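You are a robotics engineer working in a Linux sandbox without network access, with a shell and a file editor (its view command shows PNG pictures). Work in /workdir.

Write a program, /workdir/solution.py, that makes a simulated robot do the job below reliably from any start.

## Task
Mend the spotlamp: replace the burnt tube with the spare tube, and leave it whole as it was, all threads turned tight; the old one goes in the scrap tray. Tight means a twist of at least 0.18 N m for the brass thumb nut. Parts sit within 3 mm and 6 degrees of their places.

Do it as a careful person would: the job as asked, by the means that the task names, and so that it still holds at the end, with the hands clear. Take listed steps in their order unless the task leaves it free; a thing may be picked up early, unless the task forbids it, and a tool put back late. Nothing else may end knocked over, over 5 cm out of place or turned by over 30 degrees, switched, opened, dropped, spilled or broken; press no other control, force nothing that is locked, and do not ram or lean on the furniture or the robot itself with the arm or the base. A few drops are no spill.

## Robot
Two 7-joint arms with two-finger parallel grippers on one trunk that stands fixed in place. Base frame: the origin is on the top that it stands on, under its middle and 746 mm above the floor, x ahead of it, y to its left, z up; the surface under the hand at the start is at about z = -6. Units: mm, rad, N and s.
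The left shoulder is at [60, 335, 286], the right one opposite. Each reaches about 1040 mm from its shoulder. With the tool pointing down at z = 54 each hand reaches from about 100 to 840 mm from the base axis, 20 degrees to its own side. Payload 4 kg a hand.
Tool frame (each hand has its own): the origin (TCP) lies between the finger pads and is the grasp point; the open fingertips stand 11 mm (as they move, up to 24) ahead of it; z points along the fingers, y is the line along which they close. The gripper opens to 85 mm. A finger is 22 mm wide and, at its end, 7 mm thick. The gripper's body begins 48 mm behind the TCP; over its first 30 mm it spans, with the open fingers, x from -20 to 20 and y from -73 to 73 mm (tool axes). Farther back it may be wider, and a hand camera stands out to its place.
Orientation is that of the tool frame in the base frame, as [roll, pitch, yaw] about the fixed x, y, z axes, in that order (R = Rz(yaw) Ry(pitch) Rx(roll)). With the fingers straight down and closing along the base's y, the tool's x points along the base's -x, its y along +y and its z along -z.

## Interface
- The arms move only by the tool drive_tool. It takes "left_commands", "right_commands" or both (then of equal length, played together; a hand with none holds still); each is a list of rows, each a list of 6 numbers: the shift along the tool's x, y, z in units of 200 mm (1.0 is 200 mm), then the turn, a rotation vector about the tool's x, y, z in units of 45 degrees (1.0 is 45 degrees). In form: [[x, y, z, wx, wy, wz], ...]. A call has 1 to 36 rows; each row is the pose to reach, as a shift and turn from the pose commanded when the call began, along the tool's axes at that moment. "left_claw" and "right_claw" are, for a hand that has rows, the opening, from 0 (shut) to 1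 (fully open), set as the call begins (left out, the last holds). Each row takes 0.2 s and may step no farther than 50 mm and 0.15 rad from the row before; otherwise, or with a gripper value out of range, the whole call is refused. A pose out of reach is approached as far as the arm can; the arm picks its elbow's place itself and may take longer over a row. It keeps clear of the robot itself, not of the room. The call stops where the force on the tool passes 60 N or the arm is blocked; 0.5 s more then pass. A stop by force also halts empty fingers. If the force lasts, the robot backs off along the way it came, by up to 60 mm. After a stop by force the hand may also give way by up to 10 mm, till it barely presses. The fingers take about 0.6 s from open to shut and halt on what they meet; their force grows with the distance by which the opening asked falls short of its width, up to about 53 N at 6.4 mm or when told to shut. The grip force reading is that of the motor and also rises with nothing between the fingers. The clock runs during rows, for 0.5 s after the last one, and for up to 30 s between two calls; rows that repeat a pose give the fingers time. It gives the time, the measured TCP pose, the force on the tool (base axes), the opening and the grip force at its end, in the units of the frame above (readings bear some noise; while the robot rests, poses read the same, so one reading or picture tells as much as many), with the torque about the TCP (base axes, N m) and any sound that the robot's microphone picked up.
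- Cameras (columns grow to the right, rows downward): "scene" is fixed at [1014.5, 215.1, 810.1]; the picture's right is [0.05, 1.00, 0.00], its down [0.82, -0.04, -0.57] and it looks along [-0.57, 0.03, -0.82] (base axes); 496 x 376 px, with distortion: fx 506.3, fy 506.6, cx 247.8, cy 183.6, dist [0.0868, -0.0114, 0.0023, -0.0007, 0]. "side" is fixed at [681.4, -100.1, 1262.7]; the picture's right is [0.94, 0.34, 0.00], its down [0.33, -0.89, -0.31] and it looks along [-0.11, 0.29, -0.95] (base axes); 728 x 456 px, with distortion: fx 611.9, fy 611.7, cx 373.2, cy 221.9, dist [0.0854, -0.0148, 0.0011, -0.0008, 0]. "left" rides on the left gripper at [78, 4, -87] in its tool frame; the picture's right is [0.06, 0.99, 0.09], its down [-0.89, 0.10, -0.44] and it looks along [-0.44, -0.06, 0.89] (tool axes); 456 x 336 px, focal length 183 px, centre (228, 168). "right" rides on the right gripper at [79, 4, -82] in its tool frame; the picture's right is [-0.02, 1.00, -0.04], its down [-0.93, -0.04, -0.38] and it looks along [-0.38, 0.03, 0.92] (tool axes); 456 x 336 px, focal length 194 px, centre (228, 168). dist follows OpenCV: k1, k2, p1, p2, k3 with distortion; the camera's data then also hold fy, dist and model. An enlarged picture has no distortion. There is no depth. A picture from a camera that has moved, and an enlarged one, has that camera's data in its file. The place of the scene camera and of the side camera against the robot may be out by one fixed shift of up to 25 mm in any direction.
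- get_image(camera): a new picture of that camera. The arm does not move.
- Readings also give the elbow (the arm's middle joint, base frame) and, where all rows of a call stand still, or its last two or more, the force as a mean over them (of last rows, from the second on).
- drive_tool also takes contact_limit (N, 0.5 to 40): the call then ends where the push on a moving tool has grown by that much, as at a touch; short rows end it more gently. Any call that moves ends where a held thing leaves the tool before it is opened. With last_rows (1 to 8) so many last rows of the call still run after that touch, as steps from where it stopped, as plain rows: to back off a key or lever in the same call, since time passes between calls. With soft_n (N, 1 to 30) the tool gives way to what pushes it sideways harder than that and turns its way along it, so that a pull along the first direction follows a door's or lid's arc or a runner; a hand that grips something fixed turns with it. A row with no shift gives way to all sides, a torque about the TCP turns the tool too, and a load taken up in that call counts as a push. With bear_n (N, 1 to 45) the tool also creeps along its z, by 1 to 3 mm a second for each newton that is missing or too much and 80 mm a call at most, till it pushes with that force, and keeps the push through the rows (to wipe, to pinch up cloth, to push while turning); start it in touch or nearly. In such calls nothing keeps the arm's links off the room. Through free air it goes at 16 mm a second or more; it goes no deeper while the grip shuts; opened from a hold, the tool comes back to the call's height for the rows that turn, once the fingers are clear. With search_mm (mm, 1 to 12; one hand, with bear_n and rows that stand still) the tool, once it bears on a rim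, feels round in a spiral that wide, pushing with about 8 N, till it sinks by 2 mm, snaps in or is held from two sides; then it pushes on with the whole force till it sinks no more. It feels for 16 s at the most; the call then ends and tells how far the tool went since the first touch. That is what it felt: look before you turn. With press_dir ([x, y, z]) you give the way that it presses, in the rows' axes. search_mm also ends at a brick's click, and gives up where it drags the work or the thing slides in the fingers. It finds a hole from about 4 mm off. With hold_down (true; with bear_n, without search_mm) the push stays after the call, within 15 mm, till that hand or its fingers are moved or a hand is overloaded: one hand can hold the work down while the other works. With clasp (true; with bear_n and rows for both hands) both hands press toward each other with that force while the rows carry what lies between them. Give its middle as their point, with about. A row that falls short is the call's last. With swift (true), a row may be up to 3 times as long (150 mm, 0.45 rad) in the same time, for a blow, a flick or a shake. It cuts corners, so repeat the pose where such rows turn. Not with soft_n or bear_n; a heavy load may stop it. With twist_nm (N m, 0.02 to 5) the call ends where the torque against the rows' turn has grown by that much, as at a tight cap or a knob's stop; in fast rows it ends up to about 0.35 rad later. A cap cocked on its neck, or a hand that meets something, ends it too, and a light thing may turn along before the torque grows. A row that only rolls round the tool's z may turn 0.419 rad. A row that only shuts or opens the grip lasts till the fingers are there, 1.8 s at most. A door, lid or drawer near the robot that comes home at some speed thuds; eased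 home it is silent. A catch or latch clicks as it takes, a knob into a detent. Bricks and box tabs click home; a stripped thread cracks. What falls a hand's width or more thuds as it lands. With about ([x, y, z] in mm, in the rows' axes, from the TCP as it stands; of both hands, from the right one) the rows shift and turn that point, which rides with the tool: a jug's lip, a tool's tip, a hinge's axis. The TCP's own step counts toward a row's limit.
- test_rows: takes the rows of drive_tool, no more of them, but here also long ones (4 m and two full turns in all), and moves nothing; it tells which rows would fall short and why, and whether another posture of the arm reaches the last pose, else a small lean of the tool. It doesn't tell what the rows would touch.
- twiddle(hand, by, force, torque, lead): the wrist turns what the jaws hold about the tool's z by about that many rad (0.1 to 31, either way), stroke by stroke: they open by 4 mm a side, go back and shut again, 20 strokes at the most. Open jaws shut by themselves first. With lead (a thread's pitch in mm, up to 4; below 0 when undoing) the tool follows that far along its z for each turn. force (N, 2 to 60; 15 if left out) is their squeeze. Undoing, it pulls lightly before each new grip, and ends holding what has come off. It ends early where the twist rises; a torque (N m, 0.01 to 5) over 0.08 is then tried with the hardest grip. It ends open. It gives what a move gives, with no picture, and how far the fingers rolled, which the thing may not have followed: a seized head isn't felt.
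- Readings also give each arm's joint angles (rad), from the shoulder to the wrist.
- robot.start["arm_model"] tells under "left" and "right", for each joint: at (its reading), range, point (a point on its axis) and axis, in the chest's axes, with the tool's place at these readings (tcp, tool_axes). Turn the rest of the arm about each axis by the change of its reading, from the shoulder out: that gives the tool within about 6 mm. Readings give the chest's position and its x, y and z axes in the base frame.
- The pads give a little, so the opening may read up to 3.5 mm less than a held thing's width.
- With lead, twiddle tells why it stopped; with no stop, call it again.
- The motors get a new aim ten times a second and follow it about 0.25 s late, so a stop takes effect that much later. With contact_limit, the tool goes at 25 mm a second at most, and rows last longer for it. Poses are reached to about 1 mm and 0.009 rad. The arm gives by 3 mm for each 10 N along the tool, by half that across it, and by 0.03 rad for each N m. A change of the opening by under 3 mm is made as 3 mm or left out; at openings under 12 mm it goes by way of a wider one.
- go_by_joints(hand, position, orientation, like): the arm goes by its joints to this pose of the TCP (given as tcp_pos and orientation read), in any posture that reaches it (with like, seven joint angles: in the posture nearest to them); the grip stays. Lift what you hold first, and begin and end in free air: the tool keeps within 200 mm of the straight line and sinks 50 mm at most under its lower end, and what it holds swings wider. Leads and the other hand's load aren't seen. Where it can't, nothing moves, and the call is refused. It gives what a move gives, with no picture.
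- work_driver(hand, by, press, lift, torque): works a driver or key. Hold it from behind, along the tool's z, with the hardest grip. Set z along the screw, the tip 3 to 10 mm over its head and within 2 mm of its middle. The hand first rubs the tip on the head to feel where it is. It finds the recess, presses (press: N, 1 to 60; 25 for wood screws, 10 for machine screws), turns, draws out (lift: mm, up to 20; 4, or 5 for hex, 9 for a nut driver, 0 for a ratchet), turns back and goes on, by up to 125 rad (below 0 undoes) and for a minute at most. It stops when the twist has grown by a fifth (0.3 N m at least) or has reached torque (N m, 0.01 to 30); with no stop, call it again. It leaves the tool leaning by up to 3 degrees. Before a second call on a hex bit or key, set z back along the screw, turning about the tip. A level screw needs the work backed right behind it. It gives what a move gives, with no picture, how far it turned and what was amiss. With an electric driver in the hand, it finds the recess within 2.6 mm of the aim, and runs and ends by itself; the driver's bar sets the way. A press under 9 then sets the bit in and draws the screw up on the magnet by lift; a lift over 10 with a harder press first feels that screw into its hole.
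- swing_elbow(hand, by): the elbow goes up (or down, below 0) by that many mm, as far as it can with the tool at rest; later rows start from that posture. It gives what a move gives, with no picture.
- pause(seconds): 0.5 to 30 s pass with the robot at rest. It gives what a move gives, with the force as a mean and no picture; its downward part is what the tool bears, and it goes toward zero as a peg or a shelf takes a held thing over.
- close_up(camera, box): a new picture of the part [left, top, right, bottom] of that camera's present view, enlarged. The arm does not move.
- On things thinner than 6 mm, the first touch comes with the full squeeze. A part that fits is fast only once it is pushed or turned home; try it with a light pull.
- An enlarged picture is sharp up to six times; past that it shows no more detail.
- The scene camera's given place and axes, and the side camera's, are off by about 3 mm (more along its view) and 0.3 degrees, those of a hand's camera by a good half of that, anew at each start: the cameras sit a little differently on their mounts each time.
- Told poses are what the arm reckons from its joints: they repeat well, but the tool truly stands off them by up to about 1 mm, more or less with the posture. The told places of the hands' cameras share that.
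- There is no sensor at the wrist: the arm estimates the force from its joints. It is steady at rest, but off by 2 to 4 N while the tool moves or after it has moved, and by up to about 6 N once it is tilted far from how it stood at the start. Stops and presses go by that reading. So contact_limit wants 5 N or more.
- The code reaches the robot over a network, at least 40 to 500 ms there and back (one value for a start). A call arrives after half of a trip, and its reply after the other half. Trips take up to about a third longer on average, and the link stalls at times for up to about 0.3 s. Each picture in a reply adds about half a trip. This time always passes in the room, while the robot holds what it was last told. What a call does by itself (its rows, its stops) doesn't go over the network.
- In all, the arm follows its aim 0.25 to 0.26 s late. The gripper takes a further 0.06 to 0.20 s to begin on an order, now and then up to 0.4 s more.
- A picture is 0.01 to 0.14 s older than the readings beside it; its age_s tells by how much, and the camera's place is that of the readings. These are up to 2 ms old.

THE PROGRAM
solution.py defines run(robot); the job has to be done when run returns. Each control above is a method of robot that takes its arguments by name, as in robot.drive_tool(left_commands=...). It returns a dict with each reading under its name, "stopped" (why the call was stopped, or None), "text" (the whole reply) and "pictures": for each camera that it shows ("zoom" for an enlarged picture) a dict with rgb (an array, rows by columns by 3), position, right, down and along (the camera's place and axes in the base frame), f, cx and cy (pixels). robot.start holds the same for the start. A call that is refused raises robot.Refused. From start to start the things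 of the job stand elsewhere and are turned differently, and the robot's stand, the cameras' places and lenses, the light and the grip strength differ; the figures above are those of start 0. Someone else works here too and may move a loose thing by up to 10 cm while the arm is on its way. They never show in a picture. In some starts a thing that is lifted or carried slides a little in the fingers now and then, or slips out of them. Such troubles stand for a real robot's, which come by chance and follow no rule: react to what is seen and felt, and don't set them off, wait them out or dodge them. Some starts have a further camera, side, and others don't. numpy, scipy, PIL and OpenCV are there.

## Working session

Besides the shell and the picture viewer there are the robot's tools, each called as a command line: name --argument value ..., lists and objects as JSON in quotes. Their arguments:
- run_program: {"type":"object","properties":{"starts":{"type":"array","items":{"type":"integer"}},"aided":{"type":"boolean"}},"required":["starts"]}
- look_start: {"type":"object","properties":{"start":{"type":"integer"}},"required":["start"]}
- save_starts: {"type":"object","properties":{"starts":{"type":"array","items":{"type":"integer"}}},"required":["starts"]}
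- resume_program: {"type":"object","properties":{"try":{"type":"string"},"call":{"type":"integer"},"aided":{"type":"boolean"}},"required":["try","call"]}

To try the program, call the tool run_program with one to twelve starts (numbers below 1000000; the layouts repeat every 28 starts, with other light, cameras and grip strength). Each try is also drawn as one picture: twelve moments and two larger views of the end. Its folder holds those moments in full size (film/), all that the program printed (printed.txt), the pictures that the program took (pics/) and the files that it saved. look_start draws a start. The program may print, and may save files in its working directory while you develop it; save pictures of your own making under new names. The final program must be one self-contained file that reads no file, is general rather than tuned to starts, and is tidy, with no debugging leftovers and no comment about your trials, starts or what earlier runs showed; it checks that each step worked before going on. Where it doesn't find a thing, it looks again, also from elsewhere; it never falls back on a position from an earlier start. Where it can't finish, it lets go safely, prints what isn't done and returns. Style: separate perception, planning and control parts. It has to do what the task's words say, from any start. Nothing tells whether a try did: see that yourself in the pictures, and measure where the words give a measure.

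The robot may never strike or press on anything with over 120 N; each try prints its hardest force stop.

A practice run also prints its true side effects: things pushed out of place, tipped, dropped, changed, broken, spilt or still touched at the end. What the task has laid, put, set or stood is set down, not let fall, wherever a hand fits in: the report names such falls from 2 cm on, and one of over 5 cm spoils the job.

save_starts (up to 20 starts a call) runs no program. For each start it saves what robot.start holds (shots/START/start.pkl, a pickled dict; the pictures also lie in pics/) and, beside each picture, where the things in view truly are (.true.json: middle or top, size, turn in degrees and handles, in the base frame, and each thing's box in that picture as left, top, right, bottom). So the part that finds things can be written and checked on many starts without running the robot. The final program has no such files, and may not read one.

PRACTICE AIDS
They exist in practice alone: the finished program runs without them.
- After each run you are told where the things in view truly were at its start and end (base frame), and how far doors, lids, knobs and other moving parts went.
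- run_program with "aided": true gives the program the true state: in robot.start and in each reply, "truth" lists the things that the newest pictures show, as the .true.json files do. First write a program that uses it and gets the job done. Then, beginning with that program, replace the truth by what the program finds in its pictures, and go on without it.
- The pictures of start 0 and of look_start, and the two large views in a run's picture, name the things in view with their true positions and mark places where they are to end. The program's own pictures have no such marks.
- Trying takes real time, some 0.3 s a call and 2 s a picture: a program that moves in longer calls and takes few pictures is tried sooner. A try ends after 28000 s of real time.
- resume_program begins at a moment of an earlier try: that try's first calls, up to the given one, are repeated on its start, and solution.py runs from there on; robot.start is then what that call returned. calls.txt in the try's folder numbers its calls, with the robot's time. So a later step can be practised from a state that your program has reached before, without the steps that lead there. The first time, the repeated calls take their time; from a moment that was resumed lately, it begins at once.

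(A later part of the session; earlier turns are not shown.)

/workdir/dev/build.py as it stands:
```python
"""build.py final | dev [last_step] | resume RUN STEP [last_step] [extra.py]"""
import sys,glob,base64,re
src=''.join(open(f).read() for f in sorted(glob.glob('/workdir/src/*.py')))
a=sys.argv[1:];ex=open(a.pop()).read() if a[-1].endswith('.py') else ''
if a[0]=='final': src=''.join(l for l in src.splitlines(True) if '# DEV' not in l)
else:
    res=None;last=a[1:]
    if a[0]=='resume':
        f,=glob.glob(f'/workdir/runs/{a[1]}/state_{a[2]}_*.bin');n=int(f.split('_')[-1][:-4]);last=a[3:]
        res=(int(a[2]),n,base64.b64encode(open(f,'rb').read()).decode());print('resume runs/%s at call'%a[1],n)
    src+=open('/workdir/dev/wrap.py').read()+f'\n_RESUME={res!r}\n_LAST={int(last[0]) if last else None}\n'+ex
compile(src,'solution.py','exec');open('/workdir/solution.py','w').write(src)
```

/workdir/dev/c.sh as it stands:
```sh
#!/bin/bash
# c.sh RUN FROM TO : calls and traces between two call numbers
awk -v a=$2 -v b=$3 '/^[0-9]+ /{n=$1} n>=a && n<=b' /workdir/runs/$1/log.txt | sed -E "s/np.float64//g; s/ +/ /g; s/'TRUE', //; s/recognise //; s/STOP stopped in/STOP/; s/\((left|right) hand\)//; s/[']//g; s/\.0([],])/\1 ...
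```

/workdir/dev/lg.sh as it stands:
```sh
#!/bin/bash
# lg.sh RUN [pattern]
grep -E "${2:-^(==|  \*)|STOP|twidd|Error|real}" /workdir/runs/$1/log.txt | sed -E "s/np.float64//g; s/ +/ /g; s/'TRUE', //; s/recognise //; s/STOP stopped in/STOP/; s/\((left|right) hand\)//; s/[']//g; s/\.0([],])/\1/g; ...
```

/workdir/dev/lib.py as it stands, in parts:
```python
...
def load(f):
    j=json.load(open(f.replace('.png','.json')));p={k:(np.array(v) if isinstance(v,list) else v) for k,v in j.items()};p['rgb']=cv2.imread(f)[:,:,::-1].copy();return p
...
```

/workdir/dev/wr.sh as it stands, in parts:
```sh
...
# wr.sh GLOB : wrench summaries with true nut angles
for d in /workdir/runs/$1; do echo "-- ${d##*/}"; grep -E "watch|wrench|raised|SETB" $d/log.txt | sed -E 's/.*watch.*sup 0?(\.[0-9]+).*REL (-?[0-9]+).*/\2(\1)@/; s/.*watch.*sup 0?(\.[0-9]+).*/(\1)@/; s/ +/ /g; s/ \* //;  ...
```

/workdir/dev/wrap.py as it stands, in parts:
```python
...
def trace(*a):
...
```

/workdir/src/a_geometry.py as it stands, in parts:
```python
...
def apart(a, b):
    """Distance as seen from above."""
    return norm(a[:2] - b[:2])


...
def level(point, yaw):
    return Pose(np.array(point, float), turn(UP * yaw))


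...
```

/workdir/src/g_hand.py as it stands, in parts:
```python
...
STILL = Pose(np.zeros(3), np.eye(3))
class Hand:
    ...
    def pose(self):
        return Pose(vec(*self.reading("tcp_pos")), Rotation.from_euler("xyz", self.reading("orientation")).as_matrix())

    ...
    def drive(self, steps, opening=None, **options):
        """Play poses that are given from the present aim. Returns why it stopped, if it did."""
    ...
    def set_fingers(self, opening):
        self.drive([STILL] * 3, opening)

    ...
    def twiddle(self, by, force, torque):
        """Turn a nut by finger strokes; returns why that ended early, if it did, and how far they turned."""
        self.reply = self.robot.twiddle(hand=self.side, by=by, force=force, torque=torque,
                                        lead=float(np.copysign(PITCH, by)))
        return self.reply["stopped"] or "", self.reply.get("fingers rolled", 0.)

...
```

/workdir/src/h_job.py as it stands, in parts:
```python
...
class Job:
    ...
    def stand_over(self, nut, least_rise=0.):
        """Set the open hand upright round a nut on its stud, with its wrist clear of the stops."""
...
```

resume_program --try "runs/033_start61" --call 360 --aided true

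```text
start 61: the program ran to its end; ended at 1429 s after 171 calls; force stops 0; side effects: the hand isn't clear of uv housing; picture: runs/034_start61/film.png
truly, at the start (base frame, mm): lamp housing middle [540.0, 129.0, 34.0], turned 62.0 degrees; tube middle [569.0, 114.0, 33.0], turned 62.0 degrees; spare tube middle [807.0, 181.0, 13.0], turned -156.0 degrees; tube middle [511.0, 145.0, 33.0], turned 62.0 degrees; tube retainer middle [540.0, 129.0, 48.0], turned 62.0 degrees; filter screen middle [540.0, 129.0, 66.0], turned 62.0 degrees; safety grille middle [540.0, 129.0, 74.0], turned 62.0 degrees; brass thumb nut middle [497.0, 50.0, 72.0], turned 62.0 degrees; brass thumb nut middle [582.0, 209.0, 74.0], turned 163.0 degrees; burnt tube middle [540.0, 129.0, 33.0], turned 62.0 degrees; scrap top [782.0, 331.0, -4.0], turned 160.0 degrees; spotlamp leaflet middle [530.0, 435.0, 130.0], turned 33.0 degrees; ointment mill leaflet middle [302.0, 576.0, 130.0], turned -141.0 degrees
truly, at the end (base frame, mm): lamp housing middle [541.0, 130.0, 34.0], turned 62.0 degrees; tube middle [570.0, 114.0, 33.0], turned 62.0 degrees; spare tube middle [541.0, 130.0, 33.0], turned -118.0 degrees; tube middle [512.0, 145.0, 33.0], turned 62.0 degrees; tube retainer middle [540.0, 129.0, 48.0], turned 62.0 degrees; filter screen middle [542.0, 130.0, 66.0], turned 62.0 degrees; safety grille middle [541.0, 130.0, 74.0], turned 62.0 degrees; brass thumb nut middle [653.0, 38.0, 0.0], turned 0.0 degrees; brass thumb nut middle [583.0, 209.0, 72.0], turned -37.0 degrees; burnt tube middle [783.0, 332.0, 4.0], turned 70.0 degrees; scrap top [782.0, 332.0, -4.0], turned 160.0 degrees; spotlamp leaflet middle [530.0, 435.0, 130.0], turned 33.0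 degrees; tube rest middle [807.0, 181.0, 2.0], turned 24.0 degrees; scrap tray middle [782.0, 332.0, 7.0], turned 160.0 degrees
The spotlamp is mended.
```

```bash
cd /workdir && W=170 dev/lg.sh 034_start61 'twidd|\* M|Error|real'
```

```text
361 twidd l 0 {by: 5.3 force: 50 torque: 0.05 lead: 1.0} t 1116.5 [582 209.5 91.7] h-113.3 [ 0.6 -0. ] F [-1 1 0] Tz -0.04 w 37.1 g 0.2 j 1.435 j1 -0.3 e578 [fingers roll
 * M open h -113.3 (62 63.0) w 37.100 F [-1.1 0.5 -0.2] z 92.900 [0. 0. 0.01 0.01 0. 0.02]
 * M shut h -113.3 (62 63.0) w 24.500 F [-0.7 0.9 0.1] z 93.800 [0.07 0.06 0.06 0.06 0.07 0.06]
 * M bear h -113.3 (62 64.0) w 24.500 F [-4.3 2.1 11.8] z 93.800 [0.06 0.06 0.04 0.06 0.06 0.06]
 * M roll h -118.6 (62 59.0) w 24.100 F [-4.6 2.7 13.1] z 93.700 [-0.07 -0.11 -0.13 -0.12 -0.12 -0.12]
 * M roll h -124.4 (62 54.0) w 24.100 F [-5 2.1 12.6] z 93.600 [-0.18 -0.18 -0.2 -0.22 -0.22 -0.21]
 * M roll h -130.1 (62 49.0) w 24.100 F [-4.6 1.2 10.5] z 93.500 [-0.17 -0.2 -0.2 -0.19 -0.2 -0.19]
 * M roll h -135.9 (62 43.0) w 24.100 F [-4.9 0.7 10.1] z 93.500 [-0.22 -0.27 -0.27 -0.25 -0.27 -0.25]
 * M roll h -141.4 (62 38.0) w 24.100 F [-6.8 1 10.4] z 93.500 [-0.12 -0.14 -0.13 -0.15 -0.14 -0.14]
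 * M roll h -147.3 (62 32.0) w 24.100 F [-5.5 0.5 11.9] z 93.400 [-0.2 -0.22 -0.21 -0.22 -0.22 -0.23]
 * M roll h -153.0 (62 26.0) w 24.100 F [-3.8 3.3 11.4] z 93.300 [-0.09 -0.13 -0.13 -0.12 -0.12 -0.11]
 * M roll h -159.1 (62 21.0) w 24.100 F [-4.3 0.4 9] z 93.300 [-0.04 -0.06 -0.06 -0.06 -0.1 -0.04]
 * M roll h -164.4 (62 15.0) w 24.100 F [-4.1 2.2 11] z 93.200 [0.07 0.02 0.04 0.05 0.02 0.02]
 * M roll h -170.1 (62 10.0) w 24.100 F [-2.4 1.8 11.4] z 93.100 [-0.2 -0.18 -0.17 -0.19 -0.22 -0.24]
 * M roll h -175.9 (62 4.0) w 24.100 F [-3 0.5 12.5] z 93.000 [-0.03 -0.16 -0.18 -0.15 -0.05 -0.04]
 * M roll h 178.4 (62 -2.0) w 24.100 F [-1.5 0.1 11.4] z 92.800 [-0.03 -0.15 -0.21 -0.19 -0.06 -0.19]
 * M roll h 172.7 (62 -7.0) w 24.100 F [-1.2 -0.6 10] z 92.300 [-0.09 -0.08 -0.2 -0.11 -0.1 -0.1 ]
 * M roll h 167.2 (62 -13.0) w 24.100 F [-1.4 -0.3 9.8] z 92.000 [ 0.07 -0.19 0.06 -0.14 -0.16 -0.22]
 * M roll h 161.5 (62 -18.0) w 24.100 F [-0.8 0.6 11.1] z 91.900 [ 0.09 0.03 -0.23 -0.01 -0.14 -0.2 ]
 * M roll h 156.0 (62 -23.0) w 24.100 F [-1.5 1.1 11.5] z 91.600 [ 0.18 0.11 0.12 0.07 -0.18 0.11]
 * M roll h 150.5 (62 -28.0) w 24.100 F [-0.6 0.3 6.4] z 91.600 [ 0.2 -0.03 0. -0.12 -0.33 -0.05]
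 * M roll h 144.5 (62 -33.0) w 24.500 F [-0.5 -0.2 7.2] z 91.400 [ 0.41 0.3 -0.06 0.18 0.01 -0.03]
 * M roll h 139.0 (62 -36.0) w 24.500 F [-1 1.2 7] z 90.900 [ 0.28 0.08 -0.13 0.06 -0.22 0.03]
 * M roll h 133.3 (62 -37.0) w 24.800 F [-0.4 0.7 6] z 90.300 [0.43 0.3 0.31 0.11 0.28 0.19]
 * M open h 132.3 (62 -37.0) w 35.700 F [0.1 1.6 1.1] z 89.800 [-0.16 -0.16 -0.15 -0.15 -0.15 -0.15]
real 628 s cpu 2
```

```bash
cd /workdir; for s in 60 61 71; do echo "-- $s"; awk '/== step 11/{on=1} on' runs/033_start$s/log.txt | grep -E "twidd|watch|wrench|recognise NUT|== step" | sed -E "s/.*twidd.*(STOP)?.*rolled: ([-0-9.]+).*/tw\2/; s/.*REL (-?[0-9]+)/r\1/; s/.*wrench.*\] (.*)/W[\1]/; s/.*NUT.*'TRUE', \[([0-9.]+), [-0-9.]+, ([0-9.]+)\], ([-0-9.]+),.*/N(\1,\2:\3)/; s/== step ([0-9]+).*/S\1/; s/\.0\b//g" | tr '\n' ' '; echo; done; python3 - <<'E'
import json,glob
f=glob.glob('/workdir/shots/0/**/*scene*.true.json',recursive=True)[0]
d=json.load(open(f));L=d if isinstance(d,list) else d.get('things',d)
print([t for t in L if 'nut' in t['name']][0])
E
ls runs/033_start61 | head -30; ls runs/033_start61/pics | tail -5
```

```text
-- 60
S11 N(445,3:77) N(445,3:77) N(675,109:107) tw12.584 tw13.788 tw8.378 tw0.14 r-144 r-150 r-157 r-163 r-170 r-170 W[0.582 0.018 14] tw0.017 N(676,72:-144) N(676,72:-144) S12 N(391,3:-177) N(391,3:-177) N(513,109:-176) tw12.741 tw13.265 tw9.303 tw0.035 r-77 r-84 r-91 r-97 r-104 W[0.471 0.009 14] tw0 N(512,72:-86) N(512,72:-86) 
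-- 61
S11 N(689,0:45) N(689,0:45) N(581,109:74) tw13.09 tw13.265 tw5.986 tw0.035 r-43 r-50 r-57 r-64 r-71 r-78 W[0.589 0.011 14] tw0 r-81 r-87 r-93 r-94 r-94 r-95 W[0.591 0.009 8] tw0 N(582,72:-28) N(582,72:-28) S12 N(653,0:0) N(653,0:0) N(498,109:-30) tw12.915 tw13.265 tw6.44 tw0.017 r-180 r173 r167 r161 r157 W[0.475 0.005 8] tw0 N(497,72:-141) N(497,72:-141) 
-- 71
S11   * #62 recognise NUT [467.38 -26.28  -9.25] yaw -0 tilt 0 d [ 0.9   0.93 -0.14] sup 1.00 col 0.84 ('TRUE', [467, -27, -1], -76, 0, -8)   * #63 recognise NUT [467.04 -26.66  -9.18] yaw -0 tilt 0 d [-0.34 -0.38  0.07] sup 0.95 col 0.95 ('TRUE', [467, -27, -1], -76, 0, -8) N(468,45:-75) S11   * #68 recognise NUT [467.6  -26.46  -9.24] yaw -0 tilt 0 d [ 0.79  0.68 -0.13] sup 0.98 col 0.84 ('TRUE', [468, -27, -1], -75, 0, -8)   * #69 recognise NUT [467.21 -26.87  -9.18] yaw -0 tilt 0 d [-0.39 -0.41  0.06] sup 0.94 col 0.95 ('TRUE', [468, -27, -1], -75, 0, -8) N(467,47:-67) S11   * #74 recognise NUT [469.45 -27.09  -9.24] yaw -0 tilt 0 d [ 2.46 -0.48 -0.13] sup 0.98 col 0.89 ('TRUE', [470, -27, -1], -66, 0, -8)   * #75 recognise NUT [468.95 -27.84  -9.18] yaw -0 tilt 0 d [-0.5  -0.75  0.07] sup 0.94 col 0.95 ('TRUE', [470, -27, -1], -66, 0, -8) N(694,108:-66) tw12.217 tw13.09 tw13.09 tw5.672 tw0.157 tw0.017 r-147 r-153 r-160 r-164 r-165 r-165 W[0.585 0.015 8] tw0.017 N(694,71:-115) N(694,71:-115) S12   * #87 recognise NUT [515.66 -73.64  -9.23] yaw -0 tilt 0 d [ 0.31  0.87 -0.12] sup 0.99 col 0.95 ('TRUE', [516, -74, -1], 62, 0, -8)   * #88 recognise NUT [515.77 -74.58  -9.19] yaw -0 tilt 0 d [ 0.11 -0.94  0.04] sup 0.95 col 0.95 ('TRUE', [516, -74, -1], 62, 0, -8) N(568,107:34) S12 N(563,78:39) N(563,78:39) tw-0.035 r-4 r-27 r-50 r-73 r-50 r-27 r-4 r19 r42 r65 r88 r111 r134 r157 r-180 N(514,47:143)   * #112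 recognise NUT [516.81 -73.91  -9.23] yaw -0 tilt 0 d [ 1.07  0.72 -0.12] sup 0.97 col 0.95 ('TRUE', [517, -74, -1], 144, 0, -8)   * #113 recognise NUT [516.87 -74.51  -9.18] yaw -0 tilt 0 d [ 0.06 -0.6   0.05] sup 0.97 col 0.95 ('TRUE', [517, -74, -1], 144, 0, -8) N(564,108:114) S12 N(562,78:114) N(562,78:114) tw-0.035 r70 r47 r24 r1 r24 r47 r70 r93 r116 r139 r162 r-175 r-152 r-130 r-107 N(514,46:-145)   * #137 recognise NUT [516.74 -74.16  -9.23] yaw -0 tilt 0 d [ 0.97  1.01 -0.12] sup 0.98 col 0.95 ('TRUE', [517, -74, -1], -145, 0, -8)   * #138 recognise NUT [516.48 -74.88  -9.18] yaw -0 tilt 0 d [-0.25 -0.72  0.05] sup 0.94 col 0.95 ('TRUE', [517, -74, -1], -145, 0, -8) N(562,108:-175) S12 N(559,78:-174) N(559,78:-174) tw-0.035 r143 r120 r97 r74 r97 r120 r143 r166 r-171 r-148 r-126 r-102 r-80 r-57 r-34 N(516,48:-73)   * #162 recognise NUT [517.11 -74.29  -9.23] yaw -0 tilt 0 d [ 2.07  0.92 -0.13] sup 1.00 col 0.89 ('TRUE', [518, -75, -1], -73, 0, -8)   * #163 recognise NUT [517.02 -75.09  -9.19] yaw -0 tilt 0 d [-0.09 -0.8   0.04] sup 0.95 col 0.95 ('TRUE', [518, -75, -1], -73, 0, -8) N(561,108:-102) tw12.741 tw9.215 tw13.456 tw4.433 tw4.154 tw0.035 r-172 r-179 r174 r168 r162 r161 W[0.554 0.046 8] tw0 r161 r161 r161 r161 r156 r152 W[0.594 0.006 3] tw0 N(561,71:-167) N(561,71:-167) 
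{'name': 'brass thumb nut', 'centre': [372.0, 300.0, 73.0], 'size': [24.0, 23.0, 15.0], 'yaw': -147.0, 'tilt': 0, 'foot_top_z': [66.0, 81.0], 'box': [276, 125, 289, 138]}
calls.txt
film
film.png
fits.pkl
log.txt
pics
printed.txt
solution.py
state_10_304.bin
state_11_335.bin
state_12_403.bin
state_1_53.bin
state_2_79.bin
state_3_124.bin
state_4_144.bin
state_5_164.bin
state_6_186.bin
state_7_210.bin
state_8_240.bin
state_9_272.bin
485_left.png
490_zoom.json
490_zoom.png
492_zoom.json
492_zoom.png
```

```bash
cd /workdir && cat > dev/x_tw.py <<'E'

def _rel(job):
    h = job.fitter.hand; del _TRUTH[:]; job.robot.get_image(camera=h.side)
    H = [t for t in _TRUTH if t['name'] in ('lamp housing', 'safety grille')]; Q = [t for t in _TRUTH if t['name'] == 'brass thumb nut' and apart(np.array(t['centre']), h.pose.p) < 20]
    return (H[0]['yaw'] if H else None, Q[0]['yaw'] if Q else None)
def extra(job):
    h = job.fitter.hand; rb = job.robot; _N[0] = 329
    nut = job.nuts[0]; nut.pose = level(h.pose.p, 0.)
    trace('M start', _rel(job))
    for k in (dict(by=0.5, force=60, torque=0.25), dict(by=0.2, force=60, torque=0.2), dict(by=0.2, force=60, torque=0.2, lead=1.), dict(by=0.2, force=60, torque=0.08)):
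        job.stand_over(nut, 4.); h.set_fingers(0); h.drive([STILL] * 5, bear_n=14)
        h.reply = rb.twiddle(hand=h.side, **k); trace('M', h.reply.get('strokes'), _rel(job))
Job.withdraw = lambda s: None
E
python3 dev/build.py resume 023_start22 11 11 dev/x_tw.py
```

```text
resume runs/023_start22 at call 297
```

resume_program --try "runs/030_start22" --call 329 --aided true

```text
start 22: the program ran to its end; ended at 1013 s after 25 calls; force stops 0; side effects: the hand isn't clear of uv screen; picture: runs/035_start22/film.png
truly, at the start (base frame, mm): lamp housing middle [661.0, 153.0, 34.0], turned 31.0 degrees; tube middle [677.0, 125.0, 33.0], turned 31.0 degrees; spare tube middle [812.0, 272.0, 1.0], turned -141.0 degrees; tube middle [645.0, 179.0, 33.0], turned 31.0 degrees; tube retainer middle [661.0, 153.0, 47.0], turned 31.0 degrees; filter screen middle [661.0, 153.0, 64.0], turned 31.0 degrees; safety grille middle [661.0, 153.0, 72.0], turned 31.0 degrees; brass thumb nut middle [587.0, 108.0, 72.0], turned 155.0 degrees; brass thumb nut middle [735.0, 197.0, 70.0], turned 31.0 degrees; burnt tube middle [661.0, 152.0, 33.0], turned 31.0 degrees; scrap top [748.0, 419.0, -3.0], turned -174.0 degrees; spotlamp leaflet middle [435.0, 431.0, 129.0], turned 42.0 degrees; ointment mill leaflet middle [245.0, 575.0, 129.0], turned -138.0 degrees
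truly, at the end (base frame, mm): lamp housing middle [649.0, 198.0, 34.0], turned 2.0 degrees; tube middle [649.0, 167.0, 33.0], turned 3.0 degrees; spare tube middle [648.0, 199.0, 33.0], turned -177.0 degrees; tube middle [646.0, 230.0, 33.0], turned 3.0 degrees; tube retainer middle [648.0, 199.0, 47.0], turned 3.0 degrees; filter screen middle [648.0, 198.0, 64.0], turned 2.0 degrees; safety grille middle [648.0, 199.0, 72.0], turned 3.0 degrees; brass thumb nut middle [522.0, 29.0, 1.0], turned -30.0 degrees; brass thumb nut middle [735.0, 202.0, 70.0], turned -1.0 degrees; burnt tube middle [749.0, 418.0, 4.0], turned -84.0 degrees; scrap top [749.0, 419.0, -3.0], turned -174.0 degrees; tube rest middle [913.0, 285.0, 3.0], turned 25.0 degrees; scrap tray middle [749.0, 419.0, 7.0], turned -174.0 degrees; spotlamp leaflet middle [435.0, 431.0, 129.0], turned 42.0 degrees
The spotlamp is mended.
```

```bash
cd /workdir && W=260 dev/c.sh 035_start22 0 999 | sed 's/j1 .* e[0-9]*//' | grep -E "twidd|bear| M "; n=$(grep -B3 -m1 "has met" runs/033_start71/log.txt | grep -E "^[0-9]" | tail -1 | cut -d' ' -f1); echo; W=190 dev/c.sh 033_start71 $((n-7)) $((n+1)) | sed 's/j1 .* e[0-9]*//'; for s in 58 64 71; do grep -B3 "lamp has been" runs/033_start$s/log.txt | grep studs | cut -c1-170; done; grep -B4 "no longer" runs/033_start63/log.txt | grep NUT | cut -c1-170
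```

```text
 * M start (32 65.0)
333 drive l 5 {bear_n: 14} t 954.1 [735.3 201.2 93.9] h-55.0 [ 0.1 -0. ] F [-7.4 0.7 13.6] Tz 0.03 w 24.1 g 71.9 j 0.735  
334 twidd l 0 {by: 0.5 force: 60 torque: 0.25} t 959.3 [734.6 200.9 93.8] h-83.7 [ 0. -0.1] F [-2.1 0.7 -0.5] Tz 0.02 w 35.7 g 0.1 j 1.206  [rolled: 0.506]
 * M 1 (32 37.0)
338 drive l 5 {bear_n: 14} t 963.7 [735.6 201.1 94.6] h-83.7 [ 0. -0.2] F [-9.1 1.2 14.5] Tz 0.03 w 24.1 g 71.6 j 1.208  
339 twidd l 0 {by: 0.2 force: 60 torque: 0.2} t 976.6 [734.6 201.9 94.5] h-100.5 [-0.1 0.1] F [-1.1 -1.1 0.3] Tz 0.0 w 35.7 g 0.0 j 1.485  [rolled: 0.209]
 * M 2 (21 18.0)
343 drive l 5 {bear_n: 14} t 981.8 [736.3 200.7 94.1] h-100.5 [ 0.1 -0.3] F [-8.7 1 13.8] Tz 0.12 w 24.1 g 71.6 j 1.484  
344 twidd l 0 {by: 0.2 force: 60 torque: 0.2 lead: 1.0} t 994.9 [735.8 201.4 92.8] h-110.5 [0.2 0. ] F [-1.2 -0.6 0.5] Tz 0.08 w 36.0 g 0.0 j 1.649  [rolled: 0.209]
 * M 2 (7 3.0)
350 drive l 5 {bear_n: 14} t 1001.2 [735.6 200.6 93.9] h-110.3 [ 0.3 -0.1] F [-8.4 1.4 15] Tz 0.21 w 23.4 g 72.0 j 1.644  
351 twidd l 0 {by: 0.2 force: 60 torque: 0.08} t 1013.1 [735.2 200.7 93.9] h-109.9 [0.3 0.1] F [-2.3 -0.1 -0.5] Tz 0.04 w 34.6 g 0.0 j 1.639  STOP TORQUE [rolled: 0.017]
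 * M 2 (2 -1.0)

464 drive l 7 t 1478.8 [566.7 13.7 103.2] h-30.1 [0.1 0.1] F [-2.2 -0.4 0.5] Tz 0.06 w 24.6 g 45.5 j -0.061  
465 drive l 2 t 1479.8 [566.5 12.8 102.9] h-30.1 [0.1 0.1] F [-2.4 0.9 0.5] Tz 0.09 w 24.6 g 45.5 j -0.063  
466 drive l 13 {contac: 6.5} t 1481.7 [566.8 12.9 101] h-30.1 [0.1 0.1] F [-5.2 0.7 -0.9] Tz -0.12 w 24.2 g 46.3 j -0.061  STOP row 6 : touch 
467 drive l 12 {contac: 6.5} t 1484.2 [566.4 12.7 97.8] h-30.1 [0.1 0.1] F [-3.2 -1.2 0.3] Tz 0.03 w 23.8 g 45.9 j -0.065  STOP row 9 : touch 
468 drive l 9 {contac: 6.5} t 1486.0 [566.4 12.6 97.8] h-30.1 [ 0.1 -0. ] F [-2.9 -1.3 0.4] Tz 0.02 w 23.8 g 45.7 j -0.065  STOP row 6 : touch 
 * short 3.179 [-0.12 -0.48]
469 drive l 2 {bear_n: 8 search: 3} t 1503.2 [562.2 12 96.6] h-33.0 [-0.3 -0.1] F [-4.3 -1.7 9.4] Tz 0.0 w 23.8 g 46.0 j -0.023  [the left tool went since the first touch: [-4 -0
470 drive l 3 t 1504.4 [562.6 11.7 96.6] h-32.5 [0.2 0.6] F [-14.8 1.8 12.6] Tz -0.06 w 23.8 g 45.4 j -0.03  
 * SETBACK the hand has met something
471 drive l 3 {left_c: 0.37} t 1506.3 [562.6 11.7 96.7] h-32.5 [0.2 0.6] F [-3.3 -1.3 0.5] Tz -0.06 w 32.4 g 0.1 j -0.03  
  * #75 studs STUDS [488.68 301.22  -7.38] yaw -67.0 tilt 0.0 d [-0.26 -1.28  0.  ] sup 0.65 col 0.40 ('TRUE', [489.0, 301.0, 32.0], 113.0, 0, -9.0)
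  * #63 studs STUDS [572.7  -80.43  -3.24] yaw 69.2 tilt 0.0 d [-0.2   0.28  0.  ] sup 0.75 col 0.45 ('TRUE', [574.0, -79.0, 39.0], 69.0, 0, -4.0)
  * #64 studs STUDS [630.2   72.33  -9.11] yaw 45.3 tilt 0.0 d [-0.39  0.01 -0.  ] sup 0.75 col 0.44 ('TRUE', [631.0, 74.0, 33.0], 45.0, 0, -8.0)
  * #70 studs STUDS [631.73  73.6   -9.1 ] yaw 45.3 tilt 0.0 d [1.58 0.06 0.  ] sup 0.72 col 0.44 ('TRUE', [631.0, 74.0, 33.0], 45.0, 0, -8.0)
  * #75 recognise NUT [ 430.57 -118.56   -7.48] yaw -0.0 tilt 0.0 d [ 1.87  0.49 -0.13] sup 0.97 col 0.89 ('TRUE', [431.0, -119.0, 1.0], -66.0, 0, -7.0)
  * #76 recognise NUT [ 428.94 -115.42   -7.41] yaw 0.0 tilt 0.0 d [-1.63  3.14  0.07] sup 0.00 col 0.00 ('TRUE', [486.0, -138.0, 1.0], -66.0, 0, -7.0)
```

```bash
cd /workdir && cat dev/lib2.py; python3 dev/lib2.py 033_start70 4; for d in runs/023_* runs/033_*; do awk '/== step 11/{on=1} on' $d/log.txt | grep -E "short|twidd|search" | awk '/short/{s=$3} /search/{s=s"S"} /twidd/{ if(s!=""){if(t)printf "%.0f ",t; printf "%s:",s; s=""; t=0}; r=$NF; gsub(/[^-0-9.]/,"",r); t+=r} END{printf "%.0f | ",t}'; done; echo; cat runs/033_*/log.txt | grep "studs STUDS" | sed -E 's/.*sup ([0-9.]+) col ([0-9.]+).*/\2/' | sort -n | head -30 | tr '\n' ' '
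```

```text
exec(open('/workdir/dev/lib.py').read())
def fits(run):
    F,P=pickle.load(open(glob.glob(f'/workdir/runs/{run}/fits.pkl')[0],'rb'))
    def pic(n): return dict(P[n],rgb=cv2.imdecode(P[n]['rgb'],1)[:,:,::-1].copy())
    def view(n,mount,tool,w,light,wide=False):
        p=pic(n)
        if wide: p=dict(pic(n-3),rgb=np.vstack([np.hstack([pic(n-3)['rgb'],pic(n-2)['rgb']]),np.hstack([pic(n-1)['rgb'],p['rgb']])]))
        return View(p,mount,tool and Pose(*tool),w,light)
    def get(i):
        n,tag,name,g,f,s,vs=F[i];return globals()[name],Pose(*g),Pose(*f),s,[view(*v) for v in vs]
    return F,P,get,view
def show(run,idx,cols=4,k=1):
    F,P,get,_=fits(run);ims=[]
    for i in idx:
        kind,g,f,s,V=get(i);ims+=[overlay(getattr(kind,'shape',kind),f,s,v,k) for v in V]
    sheet(ims,cols)
if __name__=='__main__' and len(sys.argv)>2 and sys.argv[0].endswith('lib2.py'): show(sys.argv[1],list(map(int,sys.argv[2:])))
def all_views(run,mount=None,light=None):
    """every picture of a run as a View with its tool pose (from the log); stitched ones under their last call"""
    import re
    F,P,get,view=fits(run);T={}
    for l in open(glob.glob(f'/workdir/runs/{run}/log.txt')[0]):
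        m=re.match(r'(\d+) \w+ [lr] .* t [\d.]+ (\[.*?\]) h(\S+) \[(.*?)\] F .* w (\S+) g',l)
        if m: T[int(m[1])]=((vec(*eval(m[2])),tool_axes(np.radians(float(m[3])),np.radians([*map(float,m[4].split()),0]))),float(m[5]))
    out={}
    for n in P:
        k=max([t for t in T if t<n],default=None)
        if k is None: continue
        wide=all(n-j in P and abs(P[n-j]['f']-P[n]['f'])<.01 for j in range(4)) and P[n]['cx']<1
        v=view(n,mount,T[k][0],T[k][1],light,wide);v.kind='wide' if wide else 'plain' if abs(P[n]['cx']-228)<.01 and P[n]['f']<230 else 'zoom';out[n]=v
    return out
def state(run,step):
    import zlib,io
    class U(pickle.Unpickler):
        def persistent_load(s,i): return None if i=='robot' else globals()[i]
    f=sorted(glob.glob(f'/workdir/runs/{run}/state_{step}_*.bin'))[0]
    return U(io.BytesIO(zlib.decompress(open(f,'rb').read()))).load()
def true_things(s):
    import json
    return {t['name']:t for f in glob.glob(f'/workdir/shots/{s if s<40 else s%28}/pics/*.true.json') for t in (lambda j: j if isinstance(j,list) else j['things'])(json.load(open(f)))}
def bench_map(b,lamp,places,s,k=3,paths=()):
    im=np.repeat(np.repeat(np.where(b.low[...,None],(200,200,200),(90,90,90)).astype(np.uint8),k,0),k,1).copy()
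    px=lambda p:np.round((np.asarray(p)[...,:2]-b.grid.origin)/b.grid.cell*k).astype(np.int32)
    for p in sorted(b.tall.data,key=lambda p:p[2]): cv2.circle(im,tuple(map(int,px(p))),1,(int(np.clip(p[2],0,255)),0,int(255-np.clip(p[2],0,255))),-1)
    rect=lambda pose,h,c:cv2.polylines(im,[px(pose(np.array([(1,1,0),(1,-1,0),(-1,-1,0),(-1,1,0)])*vec(*h,0)))],True,c,1)
    for n,t in true_things(s).items():
        if len(t['size'])>2 and t['size'][2]>45 and 'lamp h' not in n: rect(level(t['centre'],np.radians(t['yaw'])),np.array(t['size'][:2])/2,(255,255,0))
    for kind,pose in [(HOUSING,lamp)]+list(places): rect(pose,np.multiply(kind.half,b.scale),(0,120,0))
    for path in paths: cv2.polylines(im,[px([p.p for p in path])],False,(0,0,0),1)
    for p in (*SHOULDERS.values(),vec(0,0,0)): cv2.circle(im,tuple(map(int,px(p))),20,(0,0,0),2)
    a,c=px(vec(-20,lamp.p[1]-480,0)),px(vec(940,lamp.p[1]+480,0))
    return cv2.resize(im[max(a[1],0):c[1],max(a[0],0):c[0]][::-1],(600,600),interpolation=cv2.INTER_AREA)
-0.408:32 -0.157:32 | 6.314S:43 6.511S:43 | 0.232:36 0.456:36 | 6.007S:32 -0.227:31 | 6.182S:35 6.308S:35 | 6.329S:43 1.484:43 | -1.154:34 -0.256:33 | 1.870:46 1.649:47 | 0.555:39 6.597S:40 | 0 | 1.454:41 1.134:41 | 0.223:35 5.907S:35 | 0.227:32 0.256:33 | -0.114:32 -0.473:33 | 6.198S:34 -0.366:33 | 1.874:45 6.871S:45 | -0.552:31 -0.674:31 | 0 | 0 | 1.984:44 -0.889:-0 0.843:-0 -0.092:-0 6.608S:44 | 1.691:45 1.603:46 | 0.900:17 -0.211:-20 0.948:18 -0.244:-20 6.692S:40 6.600S:40 | 
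0.40 0.41 0.42 0.42 0.43 0.44 0.44 0.45 0.45 0.45 0.45 0.46 0.46 0.46 0.47 0.47 0.47 0.47 0.48 0.48 0.48 0.49 0.49 0.49 0.50 0.50 0.51 0.51 0.51 0.51 
```

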